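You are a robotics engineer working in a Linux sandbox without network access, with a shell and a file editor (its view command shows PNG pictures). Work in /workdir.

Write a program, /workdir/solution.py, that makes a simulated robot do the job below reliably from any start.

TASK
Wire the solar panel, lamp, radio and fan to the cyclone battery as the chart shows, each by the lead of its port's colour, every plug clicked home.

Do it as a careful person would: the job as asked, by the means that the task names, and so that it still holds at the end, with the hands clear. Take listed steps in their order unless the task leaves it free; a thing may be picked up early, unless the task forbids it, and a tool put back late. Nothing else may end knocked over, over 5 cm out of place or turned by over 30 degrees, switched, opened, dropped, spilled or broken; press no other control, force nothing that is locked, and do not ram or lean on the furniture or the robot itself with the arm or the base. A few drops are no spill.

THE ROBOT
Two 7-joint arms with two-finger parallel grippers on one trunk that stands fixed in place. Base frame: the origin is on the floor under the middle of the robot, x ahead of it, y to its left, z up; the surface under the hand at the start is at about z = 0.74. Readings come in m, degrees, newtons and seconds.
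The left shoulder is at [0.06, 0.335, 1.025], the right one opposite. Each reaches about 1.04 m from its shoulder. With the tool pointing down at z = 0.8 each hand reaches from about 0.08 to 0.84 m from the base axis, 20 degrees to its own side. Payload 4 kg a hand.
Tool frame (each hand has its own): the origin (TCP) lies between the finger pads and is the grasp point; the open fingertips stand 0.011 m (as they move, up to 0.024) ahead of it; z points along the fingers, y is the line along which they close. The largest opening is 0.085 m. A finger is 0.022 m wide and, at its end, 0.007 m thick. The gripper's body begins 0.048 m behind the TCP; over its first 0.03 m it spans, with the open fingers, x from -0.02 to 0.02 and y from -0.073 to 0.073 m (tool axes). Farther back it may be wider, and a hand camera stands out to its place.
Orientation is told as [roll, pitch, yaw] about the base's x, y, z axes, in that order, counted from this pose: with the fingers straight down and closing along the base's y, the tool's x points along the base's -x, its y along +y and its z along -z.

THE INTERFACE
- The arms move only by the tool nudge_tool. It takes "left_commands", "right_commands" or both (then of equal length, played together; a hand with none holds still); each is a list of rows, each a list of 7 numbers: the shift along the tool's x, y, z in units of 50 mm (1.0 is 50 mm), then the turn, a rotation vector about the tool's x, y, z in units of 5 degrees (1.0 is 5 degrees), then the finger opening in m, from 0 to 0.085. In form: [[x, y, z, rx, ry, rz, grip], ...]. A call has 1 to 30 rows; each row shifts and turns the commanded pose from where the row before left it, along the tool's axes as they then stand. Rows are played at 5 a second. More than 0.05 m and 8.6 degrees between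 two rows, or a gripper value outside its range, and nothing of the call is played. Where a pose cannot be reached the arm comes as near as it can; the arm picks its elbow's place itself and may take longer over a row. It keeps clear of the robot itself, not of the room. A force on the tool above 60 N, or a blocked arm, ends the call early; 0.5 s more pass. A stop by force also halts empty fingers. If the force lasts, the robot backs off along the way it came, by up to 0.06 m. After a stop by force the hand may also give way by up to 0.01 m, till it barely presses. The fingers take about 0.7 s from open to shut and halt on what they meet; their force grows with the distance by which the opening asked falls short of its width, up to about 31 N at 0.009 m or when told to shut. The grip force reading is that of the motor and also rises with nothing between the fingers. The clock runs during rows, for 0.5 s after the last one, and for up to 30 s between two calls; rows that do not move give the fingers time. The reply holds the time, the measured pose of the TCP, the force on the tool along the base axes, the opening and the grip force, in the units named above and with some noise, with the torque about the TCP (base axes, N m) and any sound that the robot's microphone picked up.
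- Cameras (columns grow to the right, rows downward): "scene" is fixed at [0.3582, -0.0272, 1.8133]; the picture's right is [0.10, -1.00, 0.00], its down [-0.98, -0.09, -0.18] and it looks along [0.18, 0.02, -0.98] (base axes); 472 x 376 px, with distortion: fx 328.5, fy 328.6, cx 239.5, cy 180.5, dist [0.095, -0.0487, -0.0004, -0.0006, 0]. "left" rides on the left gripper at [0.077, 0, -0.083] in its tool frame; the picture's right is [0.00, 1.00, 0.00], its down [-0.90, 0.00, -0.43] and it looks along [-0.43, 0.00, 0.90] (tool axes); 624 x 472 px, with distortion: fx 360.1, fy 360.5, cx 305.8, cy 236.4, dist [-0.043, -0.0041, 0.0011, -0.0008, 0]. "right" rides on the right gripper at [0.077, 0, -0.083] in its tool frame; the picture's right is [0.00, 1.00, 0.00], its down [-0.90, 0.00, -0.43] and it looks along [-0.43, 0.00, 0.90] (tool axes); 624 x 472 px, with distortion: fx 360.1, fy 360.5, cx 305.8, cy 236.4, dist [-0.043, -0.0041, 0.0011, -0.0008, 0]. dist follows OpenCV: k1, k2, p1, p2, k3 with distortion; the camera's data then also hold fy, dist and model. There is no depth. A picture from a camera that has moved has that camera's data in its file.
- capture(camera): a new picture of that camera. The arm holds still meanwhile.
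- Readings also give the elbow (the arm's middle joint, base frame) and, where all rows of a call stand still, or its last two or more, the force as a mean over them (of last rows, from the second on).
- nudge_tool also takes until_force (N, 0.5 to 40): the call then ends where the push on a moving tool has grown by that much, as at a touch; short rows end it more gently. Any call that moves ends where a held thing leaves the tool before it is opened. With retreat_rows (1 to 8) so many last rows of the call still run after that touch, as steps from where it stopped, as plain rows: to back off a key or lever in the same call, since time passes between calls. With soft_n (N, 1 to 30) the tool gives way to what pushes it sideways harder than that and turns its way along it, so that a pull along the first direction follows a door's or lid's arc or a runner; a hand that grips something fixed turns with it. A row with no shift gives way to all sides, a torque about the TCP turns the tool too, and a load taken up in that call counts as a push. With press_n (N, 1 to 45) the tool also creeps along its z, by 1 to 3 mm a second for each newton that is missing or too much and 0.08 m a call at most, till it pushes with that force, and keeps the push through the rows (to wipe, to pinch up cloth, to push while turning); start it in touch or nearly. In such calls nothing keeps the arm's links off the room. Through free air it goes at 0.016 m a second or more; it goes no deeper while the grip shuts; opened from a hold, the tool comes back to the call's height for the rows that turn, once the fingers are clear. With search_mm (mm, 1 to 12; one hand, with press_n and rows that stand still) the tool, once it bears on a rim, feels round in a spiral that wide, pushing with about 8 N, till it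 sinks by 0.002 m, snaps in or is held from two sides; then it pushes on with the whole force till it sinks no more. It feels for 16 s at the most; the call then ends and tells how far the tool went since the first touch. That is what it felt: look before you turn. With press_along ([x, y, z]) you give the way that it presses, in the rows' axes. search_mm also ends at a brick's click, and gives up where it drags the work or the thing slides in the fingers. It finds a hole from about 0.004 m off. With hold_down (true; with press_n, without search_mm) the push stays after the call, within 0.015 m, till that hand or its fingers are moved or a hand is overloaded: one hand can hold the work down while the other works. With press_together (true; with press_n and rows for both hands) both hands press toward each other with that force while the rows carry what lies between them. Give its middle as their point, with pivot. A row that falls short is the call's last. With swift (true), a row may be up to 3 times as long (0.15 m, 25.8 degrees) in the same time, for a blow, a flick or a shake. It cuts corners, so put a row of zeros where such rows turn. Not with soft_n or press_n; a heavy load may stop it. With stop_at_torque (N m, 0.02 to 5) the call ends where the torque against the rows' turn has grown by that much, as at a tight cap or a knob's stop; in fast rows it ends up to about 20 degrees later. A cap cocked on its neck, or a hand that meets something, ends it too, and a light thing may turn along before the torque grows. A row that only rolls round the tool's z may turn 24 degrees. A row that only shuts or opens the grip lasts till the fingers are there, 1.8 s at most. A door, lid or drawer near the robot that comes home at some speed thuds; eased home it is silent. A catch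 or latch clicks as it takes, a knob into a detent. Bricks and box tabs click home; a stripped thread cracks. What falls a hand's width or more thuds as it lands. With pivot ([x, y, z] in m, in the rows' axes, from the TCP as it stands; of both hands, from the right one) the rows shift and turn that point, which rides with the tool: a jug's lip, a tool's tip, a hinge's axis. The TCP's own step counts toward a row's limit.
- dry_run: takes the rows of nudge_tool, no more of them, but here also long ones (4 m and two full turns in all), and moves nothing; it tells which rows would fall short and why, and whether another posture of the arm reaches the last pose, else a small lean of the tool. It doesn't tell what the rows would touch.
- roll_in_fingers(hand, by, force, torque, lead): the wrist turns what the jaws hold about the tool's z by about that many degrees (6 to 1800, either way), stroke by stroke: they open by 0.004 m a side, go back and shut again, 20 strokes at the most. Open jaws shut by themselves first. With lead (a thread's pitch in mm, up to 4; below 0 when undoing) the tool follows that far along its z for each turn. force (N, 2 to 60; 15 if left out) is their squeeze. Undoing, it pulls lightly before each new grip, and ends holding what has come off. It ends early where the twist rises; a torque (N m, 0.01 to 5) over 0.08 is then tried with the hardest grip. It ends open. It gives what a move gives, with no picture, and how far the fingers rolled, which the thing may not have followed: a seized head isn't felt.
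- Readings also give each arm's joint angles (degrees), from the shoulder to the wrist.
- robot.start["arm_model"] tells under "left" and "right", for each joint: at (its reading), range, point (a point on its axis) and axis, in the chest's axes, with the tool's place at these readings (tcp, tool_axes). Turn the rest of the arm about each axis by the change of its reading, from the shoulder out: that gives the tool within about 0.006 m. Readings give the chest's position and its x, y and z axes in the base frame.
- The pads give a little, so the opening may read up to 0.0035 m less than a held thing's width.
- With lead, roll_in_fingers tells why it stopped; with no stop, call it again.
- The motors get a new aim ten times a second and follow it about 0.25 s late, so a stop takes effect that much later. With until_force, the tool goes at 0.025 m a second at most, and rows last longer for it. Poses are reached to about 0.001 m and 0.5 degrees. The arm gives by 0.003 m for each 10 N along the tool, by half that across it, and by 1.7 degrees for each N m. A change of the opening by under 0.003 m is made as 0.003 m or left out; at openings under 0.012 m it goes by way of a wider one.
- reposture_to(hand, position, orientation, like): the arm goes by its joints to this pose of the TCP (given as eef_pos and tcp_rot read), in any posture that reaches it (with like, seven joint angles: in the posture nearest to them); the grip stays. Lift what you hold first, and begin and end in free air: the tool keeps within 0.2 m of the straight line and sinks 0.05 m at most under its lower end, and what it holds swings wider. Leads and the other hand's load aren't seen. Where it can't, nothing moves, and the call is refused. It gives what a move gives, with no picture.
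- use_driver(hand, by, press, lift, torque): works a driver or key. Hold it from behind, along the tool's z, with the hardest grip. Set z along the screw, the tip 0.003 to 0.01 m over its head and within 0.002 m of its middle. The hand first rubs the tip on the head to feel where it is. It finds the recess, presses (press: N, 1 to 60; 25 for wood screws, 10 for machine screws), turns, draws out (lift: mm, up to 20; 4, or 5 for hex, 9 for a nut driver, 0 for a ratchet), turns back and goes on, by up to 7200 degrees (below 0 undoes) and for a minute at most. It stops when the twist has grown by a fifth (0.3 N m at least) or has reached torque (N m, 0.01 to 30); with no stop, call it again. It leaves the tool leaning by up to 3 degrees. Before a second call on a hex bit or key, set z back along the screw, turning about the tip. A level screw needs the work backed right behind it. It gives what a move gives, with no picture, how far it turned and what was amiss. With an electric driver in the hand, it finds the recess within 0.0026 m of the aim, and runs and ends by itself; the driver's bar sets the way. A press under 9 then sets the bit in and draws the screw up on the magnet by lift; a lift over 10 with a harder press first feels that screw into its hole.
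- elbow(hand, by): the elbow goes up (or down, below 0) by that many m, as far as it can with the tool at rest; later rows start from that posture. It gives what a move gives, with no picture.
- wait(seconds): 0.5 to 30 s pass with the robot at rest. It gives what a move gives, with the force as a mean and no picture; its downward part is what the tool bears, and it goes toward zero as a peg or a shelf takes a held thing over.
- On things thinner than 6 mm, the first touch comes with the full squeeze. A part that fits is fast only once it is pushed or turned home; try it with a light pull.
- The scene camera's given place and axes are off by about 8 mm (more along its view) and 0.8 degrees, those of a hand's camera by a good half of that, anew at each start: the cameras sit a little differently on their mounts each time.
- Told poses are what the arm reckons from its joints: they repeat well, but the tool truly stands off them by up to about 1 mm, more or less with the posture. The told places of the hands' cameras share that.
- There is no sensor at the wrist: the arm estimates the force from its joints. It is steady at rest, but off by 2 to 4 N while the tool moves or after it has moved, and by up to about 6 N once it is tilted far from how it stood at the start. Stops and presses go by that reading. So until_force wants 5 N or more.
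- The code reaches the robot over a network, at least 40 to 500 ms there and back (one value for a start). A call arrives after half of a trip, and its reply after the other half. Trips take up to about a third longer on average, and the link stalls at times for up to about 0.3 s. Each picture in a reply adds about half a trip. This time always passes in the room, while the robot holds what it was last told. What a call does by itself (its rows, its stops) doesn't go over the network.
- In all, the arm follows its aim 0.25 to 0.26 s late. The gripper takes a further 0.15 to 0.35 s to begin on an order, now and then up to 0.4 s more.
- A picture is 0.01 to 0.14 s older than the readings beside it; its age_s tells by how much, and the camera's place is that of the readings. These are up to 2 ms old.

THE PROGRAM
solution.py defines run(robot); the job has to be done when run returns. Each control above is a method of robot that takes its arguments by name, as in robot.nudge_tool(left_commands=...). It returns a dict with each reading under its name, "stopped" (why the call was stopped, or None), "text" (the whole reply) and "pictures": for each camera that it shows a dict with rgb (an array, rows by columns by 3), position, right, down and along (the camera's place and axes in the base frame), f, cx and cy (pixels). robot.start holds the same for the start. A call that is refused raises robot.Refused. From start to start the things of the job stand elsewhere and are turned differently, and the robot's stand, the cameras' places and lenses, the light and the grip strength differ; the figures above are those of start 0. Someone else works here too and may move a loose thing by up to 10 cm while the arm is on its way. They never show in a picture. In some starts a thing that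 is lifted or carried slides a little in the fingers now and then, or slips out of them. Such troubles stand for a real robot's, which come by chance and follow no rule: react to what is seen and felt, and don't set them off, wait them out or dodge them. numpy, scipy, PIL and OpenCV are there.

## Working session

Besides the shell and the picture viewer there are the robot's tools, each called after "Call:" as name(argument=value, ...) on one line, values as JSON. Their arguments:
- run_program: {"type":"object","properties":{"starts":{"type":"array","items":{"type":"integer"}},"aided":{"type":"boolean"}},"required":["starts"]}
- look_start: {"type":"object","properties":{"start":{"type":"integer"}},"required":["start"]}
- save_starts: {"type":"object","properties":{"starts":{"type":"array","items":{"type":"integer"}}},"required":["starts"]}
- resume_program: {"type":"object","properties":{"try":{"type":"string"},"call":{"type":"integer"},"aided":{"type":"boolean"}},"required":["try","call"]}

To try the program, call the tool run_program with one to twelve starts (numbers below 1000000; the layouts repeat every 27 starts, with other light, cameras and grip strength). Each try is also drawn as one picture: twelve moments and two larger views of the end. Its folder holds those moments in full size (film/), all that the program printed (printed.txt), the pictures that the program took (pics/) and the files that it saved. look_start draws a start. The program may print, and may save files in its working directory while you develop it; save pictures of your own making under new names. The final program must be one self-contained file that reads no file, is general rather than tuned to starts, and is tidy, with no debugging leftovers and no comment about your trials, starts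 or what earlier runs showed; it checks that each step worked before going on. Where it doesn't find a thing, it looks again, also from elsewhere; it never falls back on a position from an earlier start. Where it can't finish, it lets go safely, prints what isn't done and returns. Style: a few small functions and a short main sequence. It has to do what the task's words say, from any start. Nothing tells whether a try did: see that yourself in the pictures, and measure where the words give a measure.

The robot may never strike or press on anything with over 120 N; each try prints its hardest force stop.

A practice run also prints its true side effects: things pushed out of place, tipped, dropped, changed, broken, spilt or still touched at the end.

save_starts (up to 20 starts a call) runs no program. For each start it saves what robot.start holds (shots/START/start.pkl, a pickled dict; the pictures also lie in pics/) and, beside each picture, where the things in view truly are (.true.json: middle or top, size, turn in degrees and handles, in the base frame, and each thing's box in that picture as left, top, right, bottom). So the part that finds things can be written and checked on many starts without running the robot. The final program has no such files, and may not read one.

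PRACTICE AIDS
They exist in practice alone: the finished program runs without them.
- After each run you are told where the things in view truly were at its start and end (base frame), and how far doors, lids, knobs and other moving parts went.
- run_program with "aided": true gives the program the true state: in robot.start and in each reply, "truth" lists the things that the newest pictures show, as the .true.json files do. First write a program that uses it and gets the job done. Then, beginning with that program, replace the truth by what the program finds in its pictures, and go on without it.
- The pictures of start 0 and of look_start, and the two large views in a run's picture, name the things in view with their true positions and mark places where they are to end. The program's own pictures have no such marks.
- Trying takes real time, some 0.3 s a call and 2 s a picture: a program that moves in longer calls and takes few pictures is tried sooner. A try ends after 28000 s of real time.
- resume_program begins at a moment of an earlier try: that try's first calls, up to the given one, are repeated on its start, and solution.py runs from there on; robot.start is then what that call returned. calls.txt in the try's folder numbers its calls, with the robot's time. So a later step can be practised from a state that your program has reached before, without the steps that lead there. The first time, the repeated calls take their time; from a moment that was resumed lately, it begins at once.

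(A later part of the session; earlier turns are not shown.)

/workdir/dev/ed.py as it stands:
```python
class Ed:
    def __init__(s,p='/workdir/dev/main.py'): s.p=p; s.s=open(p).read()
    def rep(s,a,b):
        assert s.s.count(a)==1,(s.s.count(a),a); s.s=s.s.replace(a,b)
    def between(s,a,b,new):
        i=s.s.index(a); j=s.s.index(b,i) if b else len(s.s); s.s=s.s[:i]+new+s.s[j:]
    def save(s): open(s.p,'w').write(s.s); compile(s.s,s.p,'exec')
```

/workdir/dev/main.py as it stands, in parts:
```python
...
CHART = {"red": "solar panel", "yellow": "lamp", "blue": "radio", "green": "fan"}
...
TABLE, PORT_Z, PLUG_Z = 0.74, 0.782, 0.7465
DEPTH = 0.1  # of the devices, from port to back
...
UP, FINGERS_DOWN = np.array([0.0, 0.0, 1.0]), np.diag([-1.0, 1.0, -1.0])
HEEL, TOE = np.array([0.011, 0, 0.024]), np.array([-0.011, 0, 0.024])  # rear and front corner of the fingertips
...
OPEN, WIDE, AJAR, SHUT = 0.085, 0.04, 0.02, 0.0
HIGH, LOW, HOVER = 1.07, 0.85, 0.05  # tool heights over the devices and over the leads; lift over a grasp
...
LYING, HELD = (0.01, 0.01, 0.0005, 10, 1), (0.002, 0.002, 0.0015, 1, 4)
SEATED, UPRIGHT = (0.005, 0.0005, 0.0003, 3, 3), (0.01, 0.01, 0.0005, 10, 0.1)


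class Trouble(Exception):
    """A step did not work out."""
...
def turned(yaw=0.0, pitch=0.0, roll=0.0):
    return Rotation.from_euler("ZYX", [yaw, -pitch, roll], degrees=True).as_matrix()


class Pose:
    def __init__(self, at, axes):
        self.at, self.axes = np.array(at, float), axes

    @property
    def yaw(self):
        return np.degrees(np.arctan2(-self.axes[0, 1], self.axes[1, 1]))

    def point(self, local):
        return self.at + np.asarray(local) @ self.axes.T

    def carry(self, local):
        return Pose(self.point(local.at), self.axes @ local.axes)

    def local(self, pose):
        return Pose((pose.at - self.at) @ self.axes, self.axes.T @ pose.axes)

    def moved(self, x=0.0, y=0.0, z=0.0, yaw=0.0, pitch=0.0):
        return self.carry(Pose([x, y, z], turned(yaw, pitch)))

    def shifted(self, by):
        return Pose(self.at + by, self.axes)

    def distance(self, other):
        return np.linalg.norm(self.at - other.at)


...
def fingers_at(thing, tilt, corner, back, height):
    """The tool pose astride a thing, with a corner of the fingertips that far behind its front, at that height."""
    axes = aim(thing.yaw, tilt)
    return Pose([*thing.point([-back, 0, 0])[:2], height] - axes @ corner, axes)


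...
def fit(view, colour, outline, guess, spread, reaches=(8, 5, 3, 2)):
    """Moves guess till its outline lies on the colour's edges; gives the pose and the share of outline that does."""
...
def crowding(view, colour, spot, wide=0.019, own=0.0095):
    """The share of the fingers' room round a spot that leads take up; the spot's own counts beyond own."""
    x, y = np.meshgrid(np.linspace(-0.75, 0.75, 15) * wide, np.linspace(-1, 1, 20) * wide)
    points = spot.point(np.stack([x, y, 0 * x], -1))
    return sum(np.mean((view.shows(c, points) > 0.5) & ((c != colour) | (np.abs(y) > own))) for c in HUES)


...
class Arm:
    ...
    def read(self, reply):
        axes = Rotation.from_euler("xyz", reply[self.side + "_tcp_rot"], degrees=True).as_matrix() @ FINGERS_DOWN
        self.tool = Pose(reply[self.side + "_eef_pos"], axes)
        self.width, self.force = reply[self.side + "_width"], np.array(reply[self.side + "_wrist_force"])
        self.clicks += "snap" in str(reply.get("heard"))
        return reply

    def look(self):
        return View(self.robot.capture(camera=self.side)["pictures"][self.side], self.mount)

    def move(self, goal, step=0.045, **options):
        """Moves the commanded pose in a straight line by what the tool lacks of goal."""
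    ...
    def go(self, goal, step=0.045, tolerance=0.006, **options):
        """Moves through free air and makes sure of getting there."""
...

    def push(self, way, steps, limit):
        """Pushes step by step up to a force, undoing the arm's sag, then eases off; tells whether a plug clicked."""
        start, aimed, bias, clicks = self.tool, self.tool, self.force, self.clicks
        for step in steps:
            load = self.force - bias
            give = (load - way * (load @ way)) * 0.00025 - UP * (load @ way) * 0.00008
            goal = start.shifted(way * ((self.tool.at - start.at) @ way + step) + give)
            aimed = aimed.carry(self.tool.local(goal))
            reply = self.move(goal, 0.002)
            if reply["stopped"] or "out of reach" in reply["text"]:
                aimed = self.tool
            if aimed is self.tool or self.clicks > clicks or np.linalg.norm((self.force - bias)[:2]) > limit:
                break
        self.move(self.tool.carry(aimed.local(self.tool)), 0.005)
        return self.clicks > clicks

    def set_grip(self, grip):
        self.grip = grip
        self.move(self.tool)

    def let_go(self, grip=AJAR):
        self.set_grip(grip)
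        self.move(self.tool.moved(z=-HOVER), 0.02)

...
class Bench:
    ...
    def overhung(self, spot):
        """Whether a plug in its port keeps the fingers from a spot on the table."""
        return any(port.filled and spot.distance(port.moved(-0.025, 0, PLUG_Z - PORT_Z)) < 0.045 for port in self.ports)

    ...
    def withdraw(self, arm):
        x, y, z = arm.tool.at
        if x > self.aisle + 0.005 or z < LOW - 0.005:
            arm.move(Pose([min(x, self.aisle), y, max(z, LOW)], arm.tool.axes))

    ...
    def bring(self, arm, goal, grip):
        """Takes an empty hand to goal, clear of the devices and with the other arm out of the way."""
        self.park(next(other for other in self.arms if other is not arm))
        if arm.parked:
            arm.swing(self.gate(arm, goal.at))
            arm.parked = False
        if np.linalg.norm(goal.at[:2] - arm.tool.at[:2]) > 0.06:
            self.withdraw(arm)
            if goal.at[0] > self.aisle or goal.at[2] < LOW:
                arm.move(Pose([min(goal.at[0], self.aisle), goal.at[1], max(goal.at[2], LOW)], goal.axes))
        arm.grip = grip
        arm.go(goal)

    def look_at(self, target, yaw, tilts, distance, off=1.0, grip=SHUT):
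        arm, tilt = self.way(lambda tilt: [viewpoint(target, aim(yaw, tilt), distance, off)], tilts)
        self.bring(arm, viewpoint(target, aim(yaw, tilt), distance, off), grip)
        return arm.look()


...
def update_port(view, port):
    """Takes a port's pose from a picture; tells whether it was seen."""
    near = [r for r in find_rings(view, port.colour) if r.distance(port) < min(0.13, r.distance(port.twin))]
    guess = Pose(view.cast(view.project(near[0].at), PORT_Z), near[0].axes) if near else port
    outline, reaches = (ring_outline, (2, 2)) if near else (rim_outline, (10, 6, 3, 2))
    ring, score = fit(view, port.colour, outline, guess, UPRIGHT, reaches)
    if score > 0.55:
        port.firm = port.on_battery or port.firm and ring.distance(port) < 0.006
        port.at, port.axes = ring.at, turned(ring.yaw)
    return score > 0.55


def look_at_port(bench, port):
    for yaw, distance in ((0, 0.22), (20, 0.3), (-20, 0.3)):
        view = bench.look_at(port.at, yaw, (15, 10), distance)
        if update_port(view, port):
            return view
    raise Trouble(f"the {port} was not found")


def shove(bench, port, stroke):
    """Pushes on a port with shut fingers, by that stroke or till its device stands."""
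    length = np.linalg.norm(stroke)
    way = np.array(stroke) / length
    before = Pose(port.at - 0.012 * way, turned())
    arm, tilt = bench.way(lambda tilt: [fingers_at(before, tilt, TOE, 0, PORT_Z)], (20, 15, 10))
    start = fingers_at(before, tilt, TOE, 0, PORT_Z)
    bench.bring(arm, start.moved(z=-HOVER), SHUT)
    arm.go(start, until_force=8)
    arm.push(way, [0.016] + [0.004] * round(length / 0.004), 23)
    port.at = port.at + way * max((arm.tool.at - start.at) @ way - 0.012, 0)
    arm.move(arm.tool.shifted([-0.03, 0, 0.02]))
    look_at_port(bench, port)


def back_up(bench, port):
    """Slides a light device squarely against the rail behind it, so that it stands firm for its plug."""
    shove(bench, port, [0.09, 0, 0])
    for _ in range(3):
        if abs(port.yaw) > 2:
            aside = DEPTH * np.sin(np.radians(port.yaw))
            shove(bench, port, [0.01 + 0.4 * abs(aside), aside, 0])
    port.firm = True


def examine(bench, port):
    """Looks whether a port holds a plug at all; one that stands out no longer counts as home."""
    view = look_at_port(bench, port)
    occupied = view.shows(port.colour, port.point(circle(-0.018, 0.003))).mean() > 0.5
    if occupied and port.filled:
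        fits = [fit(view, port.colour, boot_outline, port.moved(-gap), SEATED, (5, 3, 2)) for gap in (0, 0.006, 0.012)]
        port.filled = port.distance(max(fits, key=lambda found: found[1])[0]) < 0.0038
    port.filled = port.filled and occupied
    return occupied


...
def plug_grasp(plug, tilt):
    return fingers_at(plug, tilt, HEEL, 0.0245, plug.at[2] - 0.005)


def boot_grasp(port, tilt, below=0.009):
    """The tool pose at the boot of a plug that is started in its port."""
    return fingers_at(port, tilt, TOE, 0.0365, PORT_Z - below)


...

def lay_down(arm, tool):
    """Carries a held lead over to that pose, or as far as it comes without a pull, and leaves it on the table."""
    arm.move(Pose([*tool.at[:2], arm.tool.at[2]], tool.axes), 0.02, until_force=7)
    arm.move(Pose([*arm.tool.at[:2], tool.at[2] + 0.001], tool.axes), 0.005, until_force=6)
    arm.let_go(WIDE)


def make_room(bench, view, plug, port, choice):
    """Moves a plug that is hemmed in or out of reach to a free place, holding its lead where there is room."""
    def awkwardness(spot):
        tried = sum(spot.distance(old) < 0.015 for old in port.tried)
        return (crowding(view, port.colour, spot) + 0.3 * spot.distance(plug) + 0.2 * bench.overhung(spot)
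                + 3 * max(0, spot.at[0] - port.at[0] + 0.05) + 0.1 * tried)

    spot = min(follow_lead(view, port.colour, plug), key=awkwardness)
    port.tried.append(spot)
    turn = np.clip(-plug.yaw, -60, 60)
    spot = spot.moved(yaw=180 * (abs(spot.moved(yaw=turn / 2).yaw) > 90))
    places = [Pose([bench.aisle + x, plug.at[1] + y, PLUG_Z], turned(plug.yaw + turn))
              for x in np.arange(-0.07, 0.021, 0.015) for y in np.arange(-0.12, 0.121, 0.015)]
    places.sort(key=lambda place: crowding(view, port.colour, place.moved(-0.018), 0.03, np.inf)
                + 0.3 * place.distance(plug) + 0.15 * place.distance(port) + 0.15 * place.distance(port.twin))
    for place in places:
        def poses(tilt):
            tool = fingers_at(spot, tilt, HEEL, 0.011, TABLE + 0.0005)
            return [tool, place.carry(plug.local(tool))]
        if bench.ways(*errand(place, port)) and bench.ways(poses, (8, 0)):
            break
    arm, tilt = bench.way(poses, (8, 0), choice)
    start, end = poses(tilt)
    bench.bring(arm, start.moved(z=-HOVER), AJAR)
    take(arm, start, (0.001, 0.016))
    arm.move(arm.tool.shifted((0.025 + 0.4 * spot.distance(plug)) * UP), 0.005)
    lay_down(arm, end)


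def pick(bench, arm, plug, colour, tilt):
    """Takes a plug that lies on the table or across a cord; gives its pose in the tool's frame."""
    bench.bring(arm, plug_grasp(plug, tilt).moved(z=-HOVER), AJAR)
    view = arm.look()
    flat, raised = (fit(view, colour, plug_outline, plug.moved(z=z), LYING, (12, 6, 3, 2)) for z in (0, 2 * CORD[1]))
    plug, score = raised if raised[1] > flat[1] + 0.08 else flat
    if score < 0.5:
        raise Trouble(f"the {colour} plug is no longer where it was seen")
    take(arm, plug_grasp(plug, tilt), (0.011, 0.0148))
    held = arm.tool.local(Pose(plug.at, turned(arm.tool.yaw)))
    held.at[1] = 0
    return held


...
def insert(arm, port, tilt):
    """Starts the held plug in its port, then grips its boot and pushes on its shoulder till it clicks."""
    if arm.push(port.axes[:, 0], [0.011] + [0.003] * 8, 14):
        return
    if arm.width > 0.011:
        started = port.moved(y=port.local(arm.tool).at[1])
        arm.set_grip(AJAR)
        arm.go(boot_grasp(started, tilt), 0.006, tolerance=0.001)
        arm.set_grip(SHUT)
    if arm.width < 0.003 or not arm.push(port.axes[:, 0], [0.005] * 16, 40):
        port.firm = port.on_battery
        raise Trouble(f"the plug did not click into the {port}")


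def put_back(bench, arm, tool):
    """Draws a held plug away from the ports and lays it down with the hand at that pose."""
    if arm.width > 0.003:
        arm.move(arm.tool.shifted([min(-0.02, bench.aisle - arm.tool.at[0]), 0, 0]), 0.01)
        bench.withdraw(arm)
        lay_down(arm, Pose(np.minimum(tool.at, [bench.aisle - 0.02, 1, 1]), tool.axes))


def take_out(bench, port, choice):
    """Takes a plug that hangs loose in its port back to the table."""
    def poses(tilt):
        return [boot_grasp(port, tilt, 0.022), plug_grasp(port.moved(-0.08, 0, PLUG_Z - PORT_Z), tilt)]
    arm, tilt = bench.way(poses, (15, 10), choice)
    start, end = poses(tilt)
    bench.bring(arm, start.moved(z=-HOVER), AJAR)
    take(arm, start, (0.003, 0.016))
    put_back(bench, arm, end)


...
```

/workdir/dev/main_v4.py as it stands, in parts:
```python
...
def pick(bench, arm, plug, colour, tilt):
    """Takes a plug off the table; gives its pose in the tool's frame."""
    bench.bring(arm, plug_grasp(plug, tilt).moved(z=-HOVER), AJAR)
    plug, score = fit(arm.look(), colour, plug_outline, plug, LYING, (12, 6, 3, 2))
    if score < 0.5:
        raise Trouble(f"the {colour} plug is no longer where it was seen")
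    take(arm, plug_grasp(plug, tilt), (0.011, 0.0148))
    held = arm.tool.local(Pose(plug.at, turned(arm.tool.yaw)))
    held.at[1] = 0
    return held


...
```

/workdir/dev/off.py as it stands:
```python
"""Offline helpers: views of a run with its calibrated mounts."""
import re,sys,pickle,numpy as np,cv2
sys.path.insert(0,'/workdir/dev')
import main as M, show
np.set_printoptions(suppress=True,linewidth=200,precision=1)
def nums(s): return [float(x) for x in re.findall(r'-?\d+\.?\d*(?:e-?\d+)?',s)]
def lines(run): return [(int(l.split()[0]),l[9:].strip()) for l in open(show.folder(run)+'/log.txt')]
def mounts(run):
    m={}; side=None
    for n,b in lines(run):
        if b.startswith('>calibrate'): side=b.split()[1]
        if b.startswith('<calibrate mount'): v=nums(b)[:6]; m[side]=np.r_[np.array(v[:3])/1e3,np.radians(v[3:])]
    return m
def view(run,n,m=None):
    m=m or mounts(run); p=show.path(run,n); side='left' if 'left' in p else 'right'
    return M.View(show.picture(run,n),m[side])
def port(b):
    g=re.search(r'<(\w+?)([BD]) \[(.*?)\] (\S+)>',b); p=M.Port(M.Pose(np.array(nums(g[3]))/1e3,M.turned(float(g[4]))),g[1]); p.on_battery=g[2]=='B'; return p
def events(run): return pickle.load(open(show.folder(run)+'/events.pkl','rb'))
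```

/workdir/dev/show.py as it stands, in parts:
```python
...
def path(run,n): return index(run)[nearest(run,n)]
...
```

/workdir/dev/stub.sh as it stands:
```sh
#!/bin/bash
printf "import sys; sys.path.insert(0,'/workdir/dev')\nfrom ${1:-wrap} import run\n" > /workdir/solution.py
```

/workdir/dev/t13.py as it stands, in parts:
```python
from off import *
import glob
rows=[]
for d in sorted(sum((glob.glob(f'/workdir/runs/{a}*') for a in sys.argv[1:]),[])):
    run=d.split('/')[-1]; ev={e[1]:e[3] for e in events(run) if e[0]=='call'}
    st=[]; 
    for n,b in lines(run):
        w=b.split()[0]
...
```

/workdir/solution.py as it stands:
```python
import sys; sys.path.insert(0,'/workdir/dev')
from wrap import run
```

```bash
cd /workdir/dev; cat > e34.py <<'EOF'
from ed import Ed
e = Ed()
e.rep('''SEATED, UPRIGHT = (0.005, 0.0005, 0.0003, 3, 3), (0.01, 0.01, 0.0005, 10, 0.1)
''', '''SEATED, UPRIGHT = (0.005, 0.0005, 0.0003, 3, 3), (0.01, 0.01, 0.0005, 10, 0.1)
RESTS = [(0, 0), (0.006, 0), (0.002, -11), (0.004, -22)]  # a loose plug's rise and pitch: flat, on a cord, nose down
''')
e.rep('''    def point(self, local):''', '''    @property
    def pitch(self):
        return np.degrees(np.arcsin(self.axes[2, 0]))

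    def point(self, local):''')
e.between('    def push(self, way, steps, limit):', '    def set_grip(', '''    def push(self, way, steps, limit):
        """Pushes step by step, undoing the arm's sag, till a click or a force; then eases off. Gives that force."""
        start, aimed, bias, clicks, load = self.tool, self.tool, self.force, self.clicks, np.zeros(3)
        for step in steps:
            give = (load - way * (load @ way)) * 0.00025 - UP * (load @ way) * 0.00008
            goal = start.shifted(way * ((self.tool.at - start.at) @ way + step) + give)
            aimed = aimed.carry(self.tool.local(goal))
            reply = self.move(goal, 0.002)
            load = self.force - bias
            if reply["stopped"] or "out of reach" in reply["text"]:
                aimed = self.tool
            if aimed is self.tool or self.clicks > clicks or np.linalg.norm(load[:2]) > limit:
                break
        self.move(self.tool.carry(aimed.local(self.tool)), 0.005)
        return np.linalg.norm(load[:2])

''')
e.between('        if np.linalg.norm(goal.at[:2] - arm.tool.at[:2]) > 0.06:', '    def look_at(', '''        far, low = np.linalg.norm(goal.at[:2] - arm.tool.at[:2]) > 0.06, goal.at[2] < LOW
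        if far:
            self.withdraw(arm)
        arm.grip = grip
        if far and (low or goal.at[0] > self.aisle):
            arm.move(Pose([min(goal.at[0], self.aisle), goal.at[1], max(goal.at[2], LOW)], goal.axes))
        arm.go(goal, **({"until_force": 15} if low else {}))

''')
e.between('def shove(bench, port, stroke):', 'def examine(', '''def shove(bench, port, stroke):
    """Pushes a device by that stroke, with shut fingers just under its port; tells whether it came to a stand."""
    length = np.linalg.norm(stroke)
    way = np.array(stroke) / length

    def poses(tilt):
        return [fingers_at(Pose(port.at - 0.012 * way, turned()), tilt, TOE, 0, PORT_Z - 0.012)]
    arm, tilt = bench.way(poses, (20, 15, 10))
    start = poses(tilt)[0]
    bench.bring(arm, start.moved(z=-HOVER), SHUT)
    arm.go(start, until_force=8)
    force = arm.push(way, [0.016] + [0.004] * round(length / 0.004), 23)
    port.at = port.at + way * max((arm.tool.at - start.at) @ way - 0.012, 0)
    arm.move(arm.tool.shifted([-0.03, 0, 0.03]))
    look_at_port(bench, port)
    return force > 23


def back_up(bench, port):
    """Slides a light device squarely against the rail behind it, so that it stands firm for its plug."""
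    if not any(shove(bench, port, [0.09, 0, 0]) for _ in range(2)):
        raise Trouble(f"the {CHART[port.colour]} does not stand against the rail")
    for _ in range(3):
        if abs(port.yaw) > 2:
            aside = DEPTH * np.sin(np.radians(port.yaw))
            shove(bench, port, [0.01 + 0.4 * abs(aside), aside, 0])
    port.firm = True


''')
e.rep('''    return fingers_at(plug, tilt, HEEL, 0.0245, plug.at[2] - 0.005)''', '''    """The tool pose at the body of a loose plug."""
    return plug.carry(fingers_at(Pose([0, 0, 0], turned()), tilt, HEEL, 0.0245, -0.005))''')
e.between('def lay_down(arm, tool):', '    arm.move(Pose([*tool.at[:2], arm.tool.at[2]]', '''def lay_down(arm, tool, height):
    """Carries a held lead at that height to a pose, or as far as it comes without a pull, and leaves it there."""
    arm.move(Pose([*arm.tool.at[:2], height], arm.tool.axes), 0.01, until_force=7)
''')
e.rep('''    arm.move(arm.tool.shifted((0.025 + 0.4 * spot.distance(plug)) * UP), 0.005)
    lay_down(arm, end)''', '''    lay_down(arm, end, start.at[2] + 0.025 + 0.4 * spot.distance(plug))''')
e.rep('''        return (crowding(view, port.colour, spot) + 0.3 * spot.distance(plug) + 0.2 * bench.overhung(spot)
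                + 3 * max(0, spot.at[0] - port.at[0] + 0.05) + 0.1 * tried)''', '''        too_near = max(0, spot.at[0] + 0.05 + 0.03 * abs(spot.axes[1, 0]) - port.at[0])
        return (crowding(view, port.colour, spot) + 0.3 * spot.distance(plug) + 0.2 * bench.overhung(spot)
                + 3 * too_near + 0.1 * tried)''')
e.between('''    """Takes a plug that lies on the table or across''', '''    if score < 0.5:''', '''    """Takes a plug off the table; gives its pose in the tool's frame."""
    bench.bring(arm, plug_grasp(plug, tilt).moved(z=-HOVER), AJAR)
    view = arm.look()
    fits = [fit(view, colour, plug_outline, plug.moved(z=z, pitch=pitch), LYING, (12, 6, 3, 2)) for z, pitch in RESTS]
    plug, score = max(fits, key=lambda found: found[1] + 0.1 * (found is fits[0]))
''')
e.rep('Pose(plug.at, turned(arm.tool.yaw))', 'Pose(plug.at, turned(arm.tool.yaw, plug.pitch))')
e.between('''    if arm.push(port.axes[:, 0], [0.011]''', '''        port.firm = port.on_battery
        raise''', '''    clicks = arm.clicks
    arm.push(port.axes[:, 0], [0.011] + [0.003] * 8, 14)
    if arm.clicks == clicks and arm.width > 0.011:
        started = port.moved(y=port.local(arm.tool).at[1])
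        arm.set_grip(AJAR)
        arm.go(boot_grasp(started, tilt), 0.006, tolerance=0.001)
        arm.set_grip(SHUT)
    if arm.clicks == clicks and arm.width > 0.003:
        arm.push(port.axes[:, 0], [0.005] * 16, 40)
    if arm.clicks == clicks:
''')
e.between('''    if arm.width > 0.003:
        arm.move(arm.tool.shifted([min(''', 'def take_out(', '''    if arm.grip == SHUT and arm.width > 0.001:
        arm.move(arm.tool.shifted([min(-0.02, bench.aisle - arm.tool.at[0]), 0, 0]), 0.01)
        lay_down(arm, Pose(np.minimum(tool.at, [bench.aisle - 0.02, 1, 1]), tool.axes), LOW)


''')
e.save()
EOF
python3 e34.py; awk 'length>120' main.py; sed -n '/^def insert/,/^def take_out/p' main.py; grep -n "push" summ.py t13.py | head
```

```text
def insert(arm, port, tilt):
    """Starts the held plug in its port, then grips its boot and pushes on its shoulder till it clicks."""
    clicks = arm.clicks
    arm.push(port.axes[:, 0], [0.011] + [0.003] * 8, 14)
    if arm.clicks == clicks and arm.width > 0.011:
        started = port.moved(y=port.local(arm.tool).at[1])
        arm.set_grip(AJAR)
        arm.go(boot_grasp(started, tilt), 0.006, tolerance=0.001)
        arm.set_grip(SHUT)
    if arm.clicks == clicks and arm.width > 0.003:
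        arm.push(port.axes[:, 0], [0.005] * 16, 40)
    if arm.clicks == clicks:
        port.firm = port.on_battery
        raise Trouble(f"the plug did not click into the {port}")


def put_back(bench, arm, tool):
    """Draws a held plug away from the ports and lays it down with the hand at that pose."""
    if arm.grip == SHUT and arm.width > 0.001:
        arm.move(arm.tool.shifted([min(-0.02, bench.aisle - arm.tool.at[0]), 0, 0]), 0.01)
        lay_down(arm, Pose(np.minimum(tool.at, [bench.aisle - 0.02, 1, 1]), tool.axes), LOW)


def take_out(bench, port, choice):
summ.py:15:        elif w=='>push': F=[]
summ.py:17:        elif ctx=='push' and w=='.nudge': F.append(-float(re.search(r'F \[([-\d.]+)',b)[1]))
summ.py:18:        elif w=='<push':
```

```bash
cd /workdir/dev; cat > e35.py <<'EOF'
from ed import Ed
e = Ed()
e.rep('''tool.axes), LOW)

''', '''tool.axes), LOW)
    else:
        arm.let_go()

''')
e.s = e.s.replace('Pose([0, 0, 0], turned())', 'ORIGIN')
e.rep('''def aim(yaw, tilt, roll=0.0):''', '''ORIGIN = Pose([0, 0, 0], turned())


def aim(yaw, tilt, roll=0.0):''')
e.save()
EOF
python3 e35.py; sed -n 1,40p summ.py; cp main.py main_v6.py; ./stub.sh
```

```text
"""summ.py [-a] RUN...: one line per attempt; without -a only the odd ones."""
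import sys,glob,re
ALL='-a' in sys.argv
for run in [a for a in sys.argv[1:] if a!='-a']:
  for d in sorted(glob.glob(f'/workdir/runs/{run}*')):
    lastn=''; cur=''; F=[]; st=[]; out=[]; snaps=[]; gaps=[]; odd=False
    for l in open(d+'/log.txt'):
        n=l.split()[0]; b=l[9:].strip(); w=b.split()[0]
        if w[0]=='>': st.append(w[1:])
        ctx=st[-1] if st else ''
        if w=='>plug_in': cur=f"{n} {b.split('<')[1].split()[0]}"; odd=False
        elif w=='>pick': a=b.split(); cur+=f' {a[1][0].upper()}{a[-1]}'
        elif w=='~crowd': cur+=' cr'+b.split()[1]
        elif w=='>make_room': cur+=f' ROOM@{n}'; odd=True
        elif w=='>push': F=[]
        elif w=='<shove' and 'TROUBLE' not in b: cur+=f" y{b.split()[-1][:-1]}"
        elif ctx=='push' and w=='.nudge': F.append(-float(re.search(r'F \[([-\d.]+)',b)[1]))
        elif w=='<push':
            cur+=f" {st[-2][0]}{len(F)}:{max(F):.0f}{'*' if 'True' in b else ''}"
            if 'True' in b: snaps.append(f"{max(F):.0f}")
        elif w=='~fit' and ctx=='line_up':
            cur+=' held'+re.sub(r' +',' ',re.search(r'moved (\[.*?\])',b)[1])+re.search(r'pitch (\S+ score \S+)',b)[1].replace('score ','s')+(' err'+re.sub(r' +',' ',b.split('err ')[1]).replace(' yaw ',' y').replace(' tilt ',' t') if 'err' in b else '')
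            if 'err' in b and max(abs(float(x)) for x in re.search(r'err \[(.*?)\]',b)[1].split())>2.5: odd=True
        elif w=='~fit' and ctx=='examine' and n!=lastn: lastn=n; gaps.append(f"{-float(re.search(r'moved \[ *(\S+)',b)[1]):.1f}/{re.search(r'score 0?(\S+)',b)[1]}")
        elif w=='<plug_in':
            if ALL or odd or 'TROUBLE' in b: out.append(cur+' '+(f'@{n} '+re.sub(r'the (left|right) hand did not get there: (stopped in row .*?: )?','',b[17:])[:70] if 'TROUBLE' in b else ''))
        elif w=='>take_out': cur+=f' OUT@{n}'; odd=True
        elif w=='<calibrate' and ('TROUBLE' in b or float(b.split('p90')[1])>1.5): out.append(f'{n} {b[1:]}')
        elif 'TROUBLE' in b and w in('<examine','<find_ports'): out.append(f'{n} {b}')
        elif 'REFUSED' in b: out.append(f'{n} {b[:200]}')
        if '!!' in b and 'snap' not in b and 'left the tool' not in b and not('calibrate' in st and 'out of reach' in b): out.append(f"  ! {n} {ctx}{b.split('!!')[1][:110]}")
        if w[0]=='<': st.pop()
    print('==',d.split('/')[-1],'snaps',*snaps,'| gaps',*gaps); [print('  ',o) for o in out]
```

Call:
run_program(starts=[29,57,127,83,60,61], aided=true)

```text
start 29: the program ran to its end; ended at 815 s after 409 calls; force stops 0; side effects: none; picture: runs/028_start29/film.png
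truly, at the start (base frame, m): red lead middle [0.245, 0.114, 0.729]; red plug middle [0.353, -0.043, 0.746], turned -94.0 degrees; red plug middle [0.355, 0.266, 0.746], turned -92.0 degrees; yellow lead middle [0.348, 0.003, 0.743]; yellow plug middle [0.442, -0.028, 0.746], turned -70.0 degrees; yellow plug middle [0.393, 0.071, 0.746], turned -70.0 degrees; blue lead middle [0.362, -0.178, 0.743]; blue plug middle [0.454, -0.143, 0.746], turned -106.0 degrees; blue plug middle [0.408, -0.259, 0.746], turned -106.0 degrees; green lead middle [0.296, -0.256, 0.743]; green plug middle [0.397, -0.088, 0.746], turned -84.0 degrees; green plug middle [0.417, -0.409, 0.746], turned -84.0 degrees; storm radio middle [0.547, -0.238, 0.808], turned -81.0 degrees; battery fan middle [0.544, -0.395, 0.838], turned -89.0 degrees; storm lamp middle [0.539, 0.113, 0.827], turned -85.0 degrees; cyclone battery middle [0.555, -0.05, 0.835], turned -90.0 degrees
truly, at the end (base frame, m): red lead middle [0.379, 0.123, 0.756]; red plug middle [0.488, -0.026, 0.782], turned -90.0 degrees; red plug middle [0.49, 0.276, 0.782], turned -90.0 degrees; yellow lead middle [0.418, 0.079, 0.775]; yellow plug middle [0.489, 0.021, 0.782], turned -90.0 degrees; yellow plug middle [0.491, 0.116, 0.782], turned -90.0 degrees; blue lead middle [0.415, -0.176, 0.779]; blue plug middle [0.488, -0.12, 0.782], turned -90.0 degrees; blue plug middle [0.49, -0.233, 0.783], turned -90.0 degrees; green lead middle [0.379, -0.233, 0.756]; green plug middle [0.49, -0.073, 0.782], turned -90.0 degrees; green plug middle [0.49, -0.395, 0.782], turned -90.0 degrees; battery fan middle [0.556, -0.395, 0.838], turned -90.0 degrees; solar panel middle [0.556, 0.276, 0.862], turned -90.0 degrees
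All eight plugs are home.

start 57: the program ran to its end; ended at 691 s after 401 calls; force stops 0; side effects: none; picture: runs/028_start57/film.png
truly, at the start (base frame, m): red lead middle [0.302, 0.122, 0.734]; red plug middle [0.406, -0.038, 0.746], turned -95.0 degrees; red plug middle [0.419, 0.27, 0.746], turned -95.0 degrees; yellow lead middle [0.338, 0.063, 0.743]; yellow plug middle [0.414, 0.009, 0.746], turned -91.0 degrees; yellow plug middle [0.405, 0.119, 0.746], turned -91.0 degrees; blue lead middle [0.362, -0.182, 0.743]; blue plug middle [0.445, -0.129, 0.746], turned -94.0 degrees; blue plug middle [0.424, -0.253, 0.746], turned -94.0 degrees; green lead middle [0.331, -0.265, 0.742]; green plug middle [0.407, -0.084, 0.746], turned -76.0 degrees; green plug middle [0.474, -0.399, 0.746], turned -76.0 degrees; storm lamp middle [0.593, 0.132, 0.827], turned -79.0 degrees; cyclone battery middle [0.599, -0.045, 0.835], turned -86.0 degrees; solar panel middle [0.585, 0.285, 0.862], turned -98.0 degrees
truly, at the end (base frame, m): red lead middle [0.426, 0.124, 0.756]; red plug middle [0.532, -0.026, 0.782], turned -87.0 degrees; red plug middle [0.539, 0.281, 0.782], turned -90.0 degrees; yellow lead middle [0.464, 0.083, 0.775]; yellow plug middle [0.529, 0.021, 0.782], turned -87.0 degrees; yellow plug middle [0.54, 0.14, 0.782], turned -91.0 degrees; blue lead middle [0.466, -0.185, 0.778]; blue plug middle [0.537, -0.12, 0.782], turned -86.0 degrees; blue plug middle [0.541, -0.248, 0.782], turned -90.0 degrees; green lead middle [0.425, -0.234, 0.756]; green plug middle [0.535, -0.073, 0.782], turned -86.0 degrees; green plug middle [0.54, -0.388, 0.782], turned -89.0 degrees; battery fan middle [0.606, -0.388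, 0.838], turned -90.0 degrees; solar panel middle [0.606, 0.281, 0.862], turned -90.0 degrees
All eight plugs are home.

start 127: the program ran to its end; ended at 771 s after 432 calls; force stops 0; side effects: none; picture: runs/028_start127/film.png
truly, at the start (base frame, m): red lead middle [0.423, 0.088, 0.743]; red plug middle [0.536, -0.067, 0.746], turned -92.0 degrees; red plug middle [0.533, 0.244, 0.746], turned -92.0 degrees; yellow lead middle [0.445, 0.05, 0.743]; yellow plug middle [0.534, 0.02, 0.746], turned -75.0 degrees; yellow plug middle [0.494, 0.123, 0.746], turned -75.0 degrees; blue lead middle [0.408, -0.226, 0.743]; blue plug middle [0.489, -0.169, 0.746], turned -92.0 degrees; blue plug middle [0.474, -0.293, 0.746], turned -92.0 degrees; green lead middle [0.362, -0.3, 0.739]; green plug middle [0.475, -0.14, 0.746], turned -88.0 degrees; green plug middle [0.473, -0.46, 0.746], turned -88.0 degrees; storm radio middle [0.632, -0.289, 0.808], turned -93.0 degrees; battery fan middle [0.643, -0.439, 0.838], turned -78.0 degrees; cyclone battery middle [0.634, -0.099, 0.835], turned -85.0 degrees; storm lamp middle [0.639, 0.073, 0.827], turned -96.0 degrees
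truly, at the end (base frame, m): red lead middle [0.471, 0.07, 0.756]; red plug middle [0.567, -0.081, 0.782], turned -85.0 degrees; red plug middle [0.59, 0.229, 0.782], turned -90.0 degrees; yellow lead middle [0.506, 0.02, 0.774]; yellow plug middle [0.563, -0.034, 0.782], turned -85.0 degrees; yellow plug middle [0.591, 0.069, 0.782], turned -90.0 degrees; blue lead middle [0.509, -0.236, 0.775]; blue plug middle [0.575, -0.174, 0.782], turned -86.0 degrees; blue plug middle [0.591, -0.29, 0.782], turned -90.0 degrees; green lead middle [0.465, -0.284, 0.756]; green plug middle [0.571, -0.128, 0.782], turned -85.0 degrees; green plug middle [0.591, -0.429, 0.782], turned -90.0 degrees; battery fan middle [0.656, -0.429, 0.838], turned -90.0 degrees
the right hand did not get there: stopped in row 6 (right hand): the held thing left the tool
All eight plugs are home.

start 83: the program ran to its end; ended at 732 s after 430 calls; force stops 0; side effects: none; picture: runs/028_start83/film.png
truly, at the start (base frame, m): red lead middle [0.245, 0.114, 0.729]; red plug middle [0.353, -0.043, 0.746], turned -94.0 degrees; red plug middle [0.355, 0.266, 0.746], turned -92.0 degrees; yellow lead middle [0.348, 0.003, 0.743]; yellow plug middle [0.442, -0.028, 0.746], turned -70.0 degrees; yellow plug middle [0.393, 0.071, 0.746], turned -70.0 degrees; blue lead middle [0.362, -0.178, 0.743]; blue plug middle [0.454, -0.143, 0.746], turned -106.0 degrees; blue plug middle [0.408, -0.259, 0.746], turned -106.0 degrees; green lead middle [0.296, -0.256, 0.743]; green plug middle [0.397, -0.088, 0.746], turned -84.0 degrees; green plug middle [0.417, -0.409, 0.746], turned -84.0 degrees; storm radio middle [0.547, -0.238, 0.808], turned -81.0 degrees; storm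 lamp middle [0.539, 0.113, 0.827], turned -85.0 degrees; cyclone battery middle [0.555, -0.05, 0.835], turned -90.0 degrees; battery fan middle [0.544, -0.395, 0.838], turned -89.0 degrees
truly, at the end (base frame, m): red lead middle [0.381, 0.121, 0.757]; red plug middle [0.489, -0.026, 0.782], turned -90.0 degrees; red plug middle [0.489, 0.277, 0.782], turned -90.0 degrees; yellow lead middle [0.417, 0.077, 0.777]; yellow plug middle [0.49, 0.02, 0.782], turned -89.0 degrees; yellow plug middle [0.49, 0.115, 0.782], turned -90.0 degrees; blue lead middle [0.416, -0.176, 0.774]; blue plug middle [0.489, -0.12, 0.781], turned -90.0 degrees; blue plug middle [0.491, -0.233, 0.782], turned -90.0 degrees; green lead middle [0.38, -0.233, 0.756]; green plug middle [0.489, -0.073, 0.783], turned -90.0 degrees; green plug middle [0.491, -0.395, 0.782], turned -90.0 degrees; battery fan middle [0.556, -0.395, 0.838], turned -90.0 degrees; solar panel middle [0.556, 0.277, 0.862], turned -90.0 degrees
the right hand did not get there: stopped in row 7 (right hand): the held thing left the tool
All eight plugs are home.

start 60: the program ran to its end; ended at 681 s after 361 calls; force stops 0; side effects: none; picture: runs/028_start60/film.png
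truly, at the start (base frame, m): red lead middle [0.357, 0.193, 0.743]; red plug middle [0.445, 0.023, 0.746], turned -101.0 degrees; red plug middle [0.49, 0.331, 0.746], turned -101.0 degrees; yellow lead middle [0.365, 0.167, 0.743]; yellow plug middle [0.413, 0.087, 0.746], turned -116.0 degrees; yellow plug middle [0.449, 0.19, 0.746], turned -116.0 degrees; blue lead middle [0.372, -0.096, 0.743]; blue plug middle [0.467, -0.072, 0.746], turned -113.0 degrees; blue plug middle [0.408, -0.182, 0.746], turned -113.0 degrees; green lead middle [0.316, -0.163, 0.74]; green plug middle [0.446, -0.016, 0.746], turned -94.0 degrees; green plug middle [0.409, -0.334, 0.746], turned -94.0 degrees; cyclone battery middle [0.586, 0.003, 0.835], turned -88.0 degrees
truly, at the end (base frame, m): red lead middle [0.419, 0.171, 0.756]; red plug middle [0.52, 0.025, 0.782], turned -88.0 degrees; red plug middle [0.54, 0.322, 0.782], turned -90.0 degrees; yellow lead middle [0.457, 0.127, 0.776]; yellow plug middle [0.518, 0.072, 0.782], turned -88.0 degrees; yellow plug middle [0.539, 0.177, 0.782], turned -90.0 degrees; blue lead middle [0.459, -0.137, 0.776]; blue plug middle [0.523, -0.069, 0.782], turned -88.0 degrees; blue plug middle [0.541, -0.2, 0.782], turned -90.0 degrees; green lead middle [0.422, -0.191, 0.756]; green plug middle [0.52, -0.022, 0.782], turned -89.0 degrees; green plug middle [0.54, -0.354, 0.782], turned -90.0 degrees; battery fan middle [0.606, -0.354, 0.838], turned -90.0 degrees; solar panel middle [0.606, 0.322, 0.862], turned -90.0 degrees
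All eight plugs are home.

start 61: the program ran to its end; ended at 839 s after 430 calls; force stops 0; side effects: none; picture: runs/028_start61/film.png
truly, at the start (base frame, m): red lead middle [0.294, 0.149, 0.743]; red plug middle [0.423, 0.007, 0.746], turned -85.0 degrees; red plug middle [0.387, 0.316, 0.746], turned -86.0 degrees; yellow lead middle [0.315, 0.153, 0.743]; yellow plug middle [0.39, 0.097, 0.746], turned -93.0 degrees; yellow plug middle [0.383, 0.207, 0.746], turned -93.0 degrees; blue lead middle [0.318, -0.138, 0.743]; blue plug middle [0.396, -0.077, 0.746], turned -88.0 degrees; blue plug middle [0.387, -0.201, 0.746], turned -88.0 degrees; green lead middle [0.316, -0.195, 0.743]; green plug middle [0.426, -0.033, 0.746], turned -87.0 degrees; green plug middle [0.429, -0.354, 0.746], turned -87.0 degrees; storm lamp middle [0.538, 0.158, 0.827], turned -92.0 degrees; solar panel middle [0.523, 0.326, 0.862], turned -87.0 degrees; cyclone battery middle [0.532, -0.006, 0.835], turned -94.0 degrees; storm radio middle [0.553, -0.202, 0.808], turned -88.0 degrees
truly, at the end (base frame, m): red lead middle [0.368, 0.175, 0.755]; red plug middle [0.468, 0.022, 0.782], turned -94.0 degrees; red plug middle [0.49, 0.326, 0.782], turned -89.0 degrees; yellow lead middle [0.407, 0.119, 0.778]; yellow plug middle [0.472, 0.069, 0.782], turned -94.0 degrees; yellow plug middle [0.49, 0.159, 0.782], turned -91.0 degrees; blue lead middle [0.405, -0.138, 0.776]; blue plug middle [0.462, -0.072, 0.782], turned -94.0 degrees; blue plug middle [0.491, -0.201, 0.782], turned -90.0 degrees; green lead middle [0.375, -0.193, 0.756]; green plug middle [0.465, -0.024, 0.783], turned -95.0 degrees; green plug middle [0.491, -0.365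, 0.782], turned -90.0 degrees; battery fan middle [0.556, -0.365, 0.838], turned -90.0 degrees; solar panel middle [0.556, 0.327, 0.862], turned -90.0 degrees
All eight plugs are home.
```

```bash
cd /workdir/dev; python3 - <<'EOF'
s=open('summ.py').read()
s=s.replace("elif w=='>push': F=[]","elif w=='>push': F=[]; snap=False")
s=s.replace("F.append(-float(re.search(r'F \\[([-\\d.]+)',b)[1]))","F.append(-float(re.search(r'F \\[([-\\d.]+)',b)[1])); snap=snap or 'snap' in b")
s=s.replace("if 'True' in b else ''}\"\n            if 'True' in b:","if snap else ''}\"\n            if snap:")
s=s.replace("""elif w=='~fit' and ctx=='line_up':""","""elif w=='~fit' and ctx=='line_up':""")
open('summ.py','w').write(s)
EOF
python3 summ.py 028 | cut -c1-250; echo; python3 summ.py -a 028 | grep -o "[a-z]*D s[0-9]*:[0-9]* y[-0-9.]*\( s[0-9]*:[0-9]* y[-0-9.]*\)*" | tr '\n' ';'; grep -h "STOP" /workdir/runs/028*/log.txt | cut -c1-60,120-260 | head -20
```

```text
== 028_start127 snaps 24 14 15 12 15 24 16 17 | gaps 1.6/1.00 1.1/.95 1.1/.95 1.1/.97 1.9/.93 1.0/.97 1.5/.92 0.4/.97
   178 yellowB ROOM@185 L20 held[-0.1 0.7 0. ]0.5 s0.96 err[-0.2 0.5 0.1] y-0 t90 i6:12* 
   351 greenB R20 @366 the held thing left the tool
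== 028_start29 snaps 20 12 14 14 29 10 11 10 | gaps 0.6/.87 1.4/1.00 2.0/1.00 0.4/1.00 0.8/.97 0.7/.97 1.7/.97 0.7/.97
   94 redB ROOM@101 R20 held[ 0.5 -0.5 0.4]-2.1 s0.78 err[ 2.7 -0.4 -2.2] y1 t85 i5:14 i3:12* 
   184 yellowB ROOM@191 R20 held[-0.4 -0.7 0. ]0.6 s1.00 err[ 0.4 -1.4 0.5] y-1 t90 i6:14* 
== 028_start57 snaps 12 9 13 10 16 11 11 11 | gaps 1.1/.95 0.5/1.00 0.8/.97 0.2/1.00 0.5/.97 0.3/1.00 0.5/.95 1.3/1.00
   180 yellowB ROOM@187 L20 held[-0.3 0.2 -0.2]0.6 s0.81 err[-2.1 0. 1. ] y0 t91 i6:10* 
== 028_start60 snaps 12 17 17 9 12 16 8 10 | gaps 1.6/.95 1.0/1.00 0.3/.97 0.4/1.00 0.9/.87 1.1/.93 0.7/.95 0.3/.97
== 028_start61 snaps 18 16 24 21 15 20 15 17 | gaps 0.5/.95 0.8/.93 0.5/.97 0.6/.95 0.8/.90 0.6/.97 0.7/.97 0.5/.97
   176 yellowB ROOM@183 R20 held[-0.1 -0.3 -0.1]1.0 s0.95 err[-1. -1.1 0.7] y-1 t90 i6:18 i5:21* 
== 028_start83 snaps 26 14 8 13 15 10 23 13 | gaps 0.5/.95 1.1/.97 2.0/1.00 0.3/.95 0.5/.88 1.5/.97 0.8/.90 0.9/.89
   98 redB ROOM@105 R20 @126 the held thing left the tool
   198 yellowB ROOM@205 R20 held[-0.1 -0.3 -0.1]0.3 s0.93 err[-0.7 0.1 -0.2] y0 t90 i5:12 i4:13* 
   293 blueB L20 held[-0.4 -0.6 -0.2]1.4 s0.82 err[-1.2 -1.3 3.1] y-0 t97 i5:10* 

redD s10:26 y0.2;yellowD s8:22 y-2.2 s5:22 y0.2;blueD s10:26 y0.1;greenD s5:22 y9.7 s7:27 y0.3;redD s8:26 y0.0;yellowD s10:24 y0.9;blueD s5:23 y6.1 s6:21 y-0.1;greenD s7:26 y-0.1;redD s9:25 y-4.1 s6:22 y-0.2;yellowD s6:23 y10.3 s7:24 y2.1 s5:21 y-0.3;blueD s9:28 y-0.4;greenD s11:23 y-0.1;redD s8:25 y-0.5;yellowD s6:26 y0.1;blueD s9:24 y0.0;greenD s10:23 y-3.1 s5:24 y0.3;redD s12:22 y1.2;yellowD s9:25 y0.1;blueD s6:28 y-0.3;greenD s7:26 y-14.4 s7:25 y-4.2 s6:27 y-0.1;redD s8:30 y1.4;yellowD s10:21 y0.7;blueD s5:20 y5.6 s6:21 y-0.1;greenD s7:22 y-0.2;364   660     .nudge r [ 468.2 -140.4  849.8] [0.0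, -20.2, 13]  STOP !! stopped in row 6 (right hand): the held thing left the tool; the commanded pose is now the measured one
109   229         .nudge r [319.7  -1.7 768.9] [-0.3, -8.1, 37, 68] {'until_force': 6} STOP
190   328         .nudge l [424.5  -0.1 768.7] [0.3, -8.0, -7, 155] {'until_force': 8} STOP
124   226     .nudge r [393.8   8.1 850.4] [-0.1, -20.2, -4.  STOP !! heard: thud stopped in row 7 (right hand): the held thing left the tool; the commanded pose is now the measured one
```

```bash
cd /workdir/dev; cat > t19.py <<'EOF'
from off import *
import glob,os
cnt=0
for d in sorted(glob.glob('/workdir/runs/0[12]*')):
    if not os.path.exists(d+'/log.txt'): continue
    run=os.path.basename(d); L=lines(run); cnt+=1
    for i,(n,b) in enumerate(L):
        if b.startswith('>examine'):
            j=next((k for k in range(i,min(i+40,len(L))) if L[k][1].startswith('<examine')),None)
            if j is None or 'TROUBLE' in L[j][1]: continue
            try: a,c=port(b),port(L[j][1])
            except Exception: continue
            if a.distance(c)>0.018: print(run,n,a.colour,a.on_battery,round(a.distance(c)*1e3))
        if b.startswith('>pick'):
            j=next((k for k in range(i,min(i+14,len(L))) if L[k][1].startswith('~fit')),None)
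            if j and 'err' in L[j][1]:
                e=np.array(nums(L[j][1].split('err')[1])[:3])
                if np.linalg.norm(e[:2])>9: print(run,n,'pick err',e)
print(cnt)
EOF
python3 t19.py
```

```text
Traceback (most recent call last):
  File "/workdir/dev/t19.py", line 6, in <module>
    run=os.path.basename(d); L=lines(run); cnt+=1
                               ~~~~~^^^^^
  File "/workdir/dev/off.py", line 7, in lines
    def lines(run): return [(int(l.split()[0]),l[9:].strip()) for l in open(show.folder(run)+'/log.txt')]
                             ~~~^^^^^^^^^^^^^^
ValueError: invalid literal for int() with base 10: 't=1.7'
```

```bash
cd /workdir/dev; sed -i "s/run=os.path.basename(d); L=lines(run); cnt+=1/run=os.path.basename(d)\n    try: L=lines(run); cnt+=1\n    except Exception: continue/" t19.py; python3 t19.py; grep -il "moved\b.*someone\|someone\|disturb" /workdir/runs/*/calls.txt /workdir/runs/*/printed.txt 2>/dev/null | head
```

```text
012_start1 124 pick err [19.5  1.8 -7.7]
023_start127 275 blue False 25
025_start30 135 yellow False 19
027_start29 701 yellow False 57
55
```

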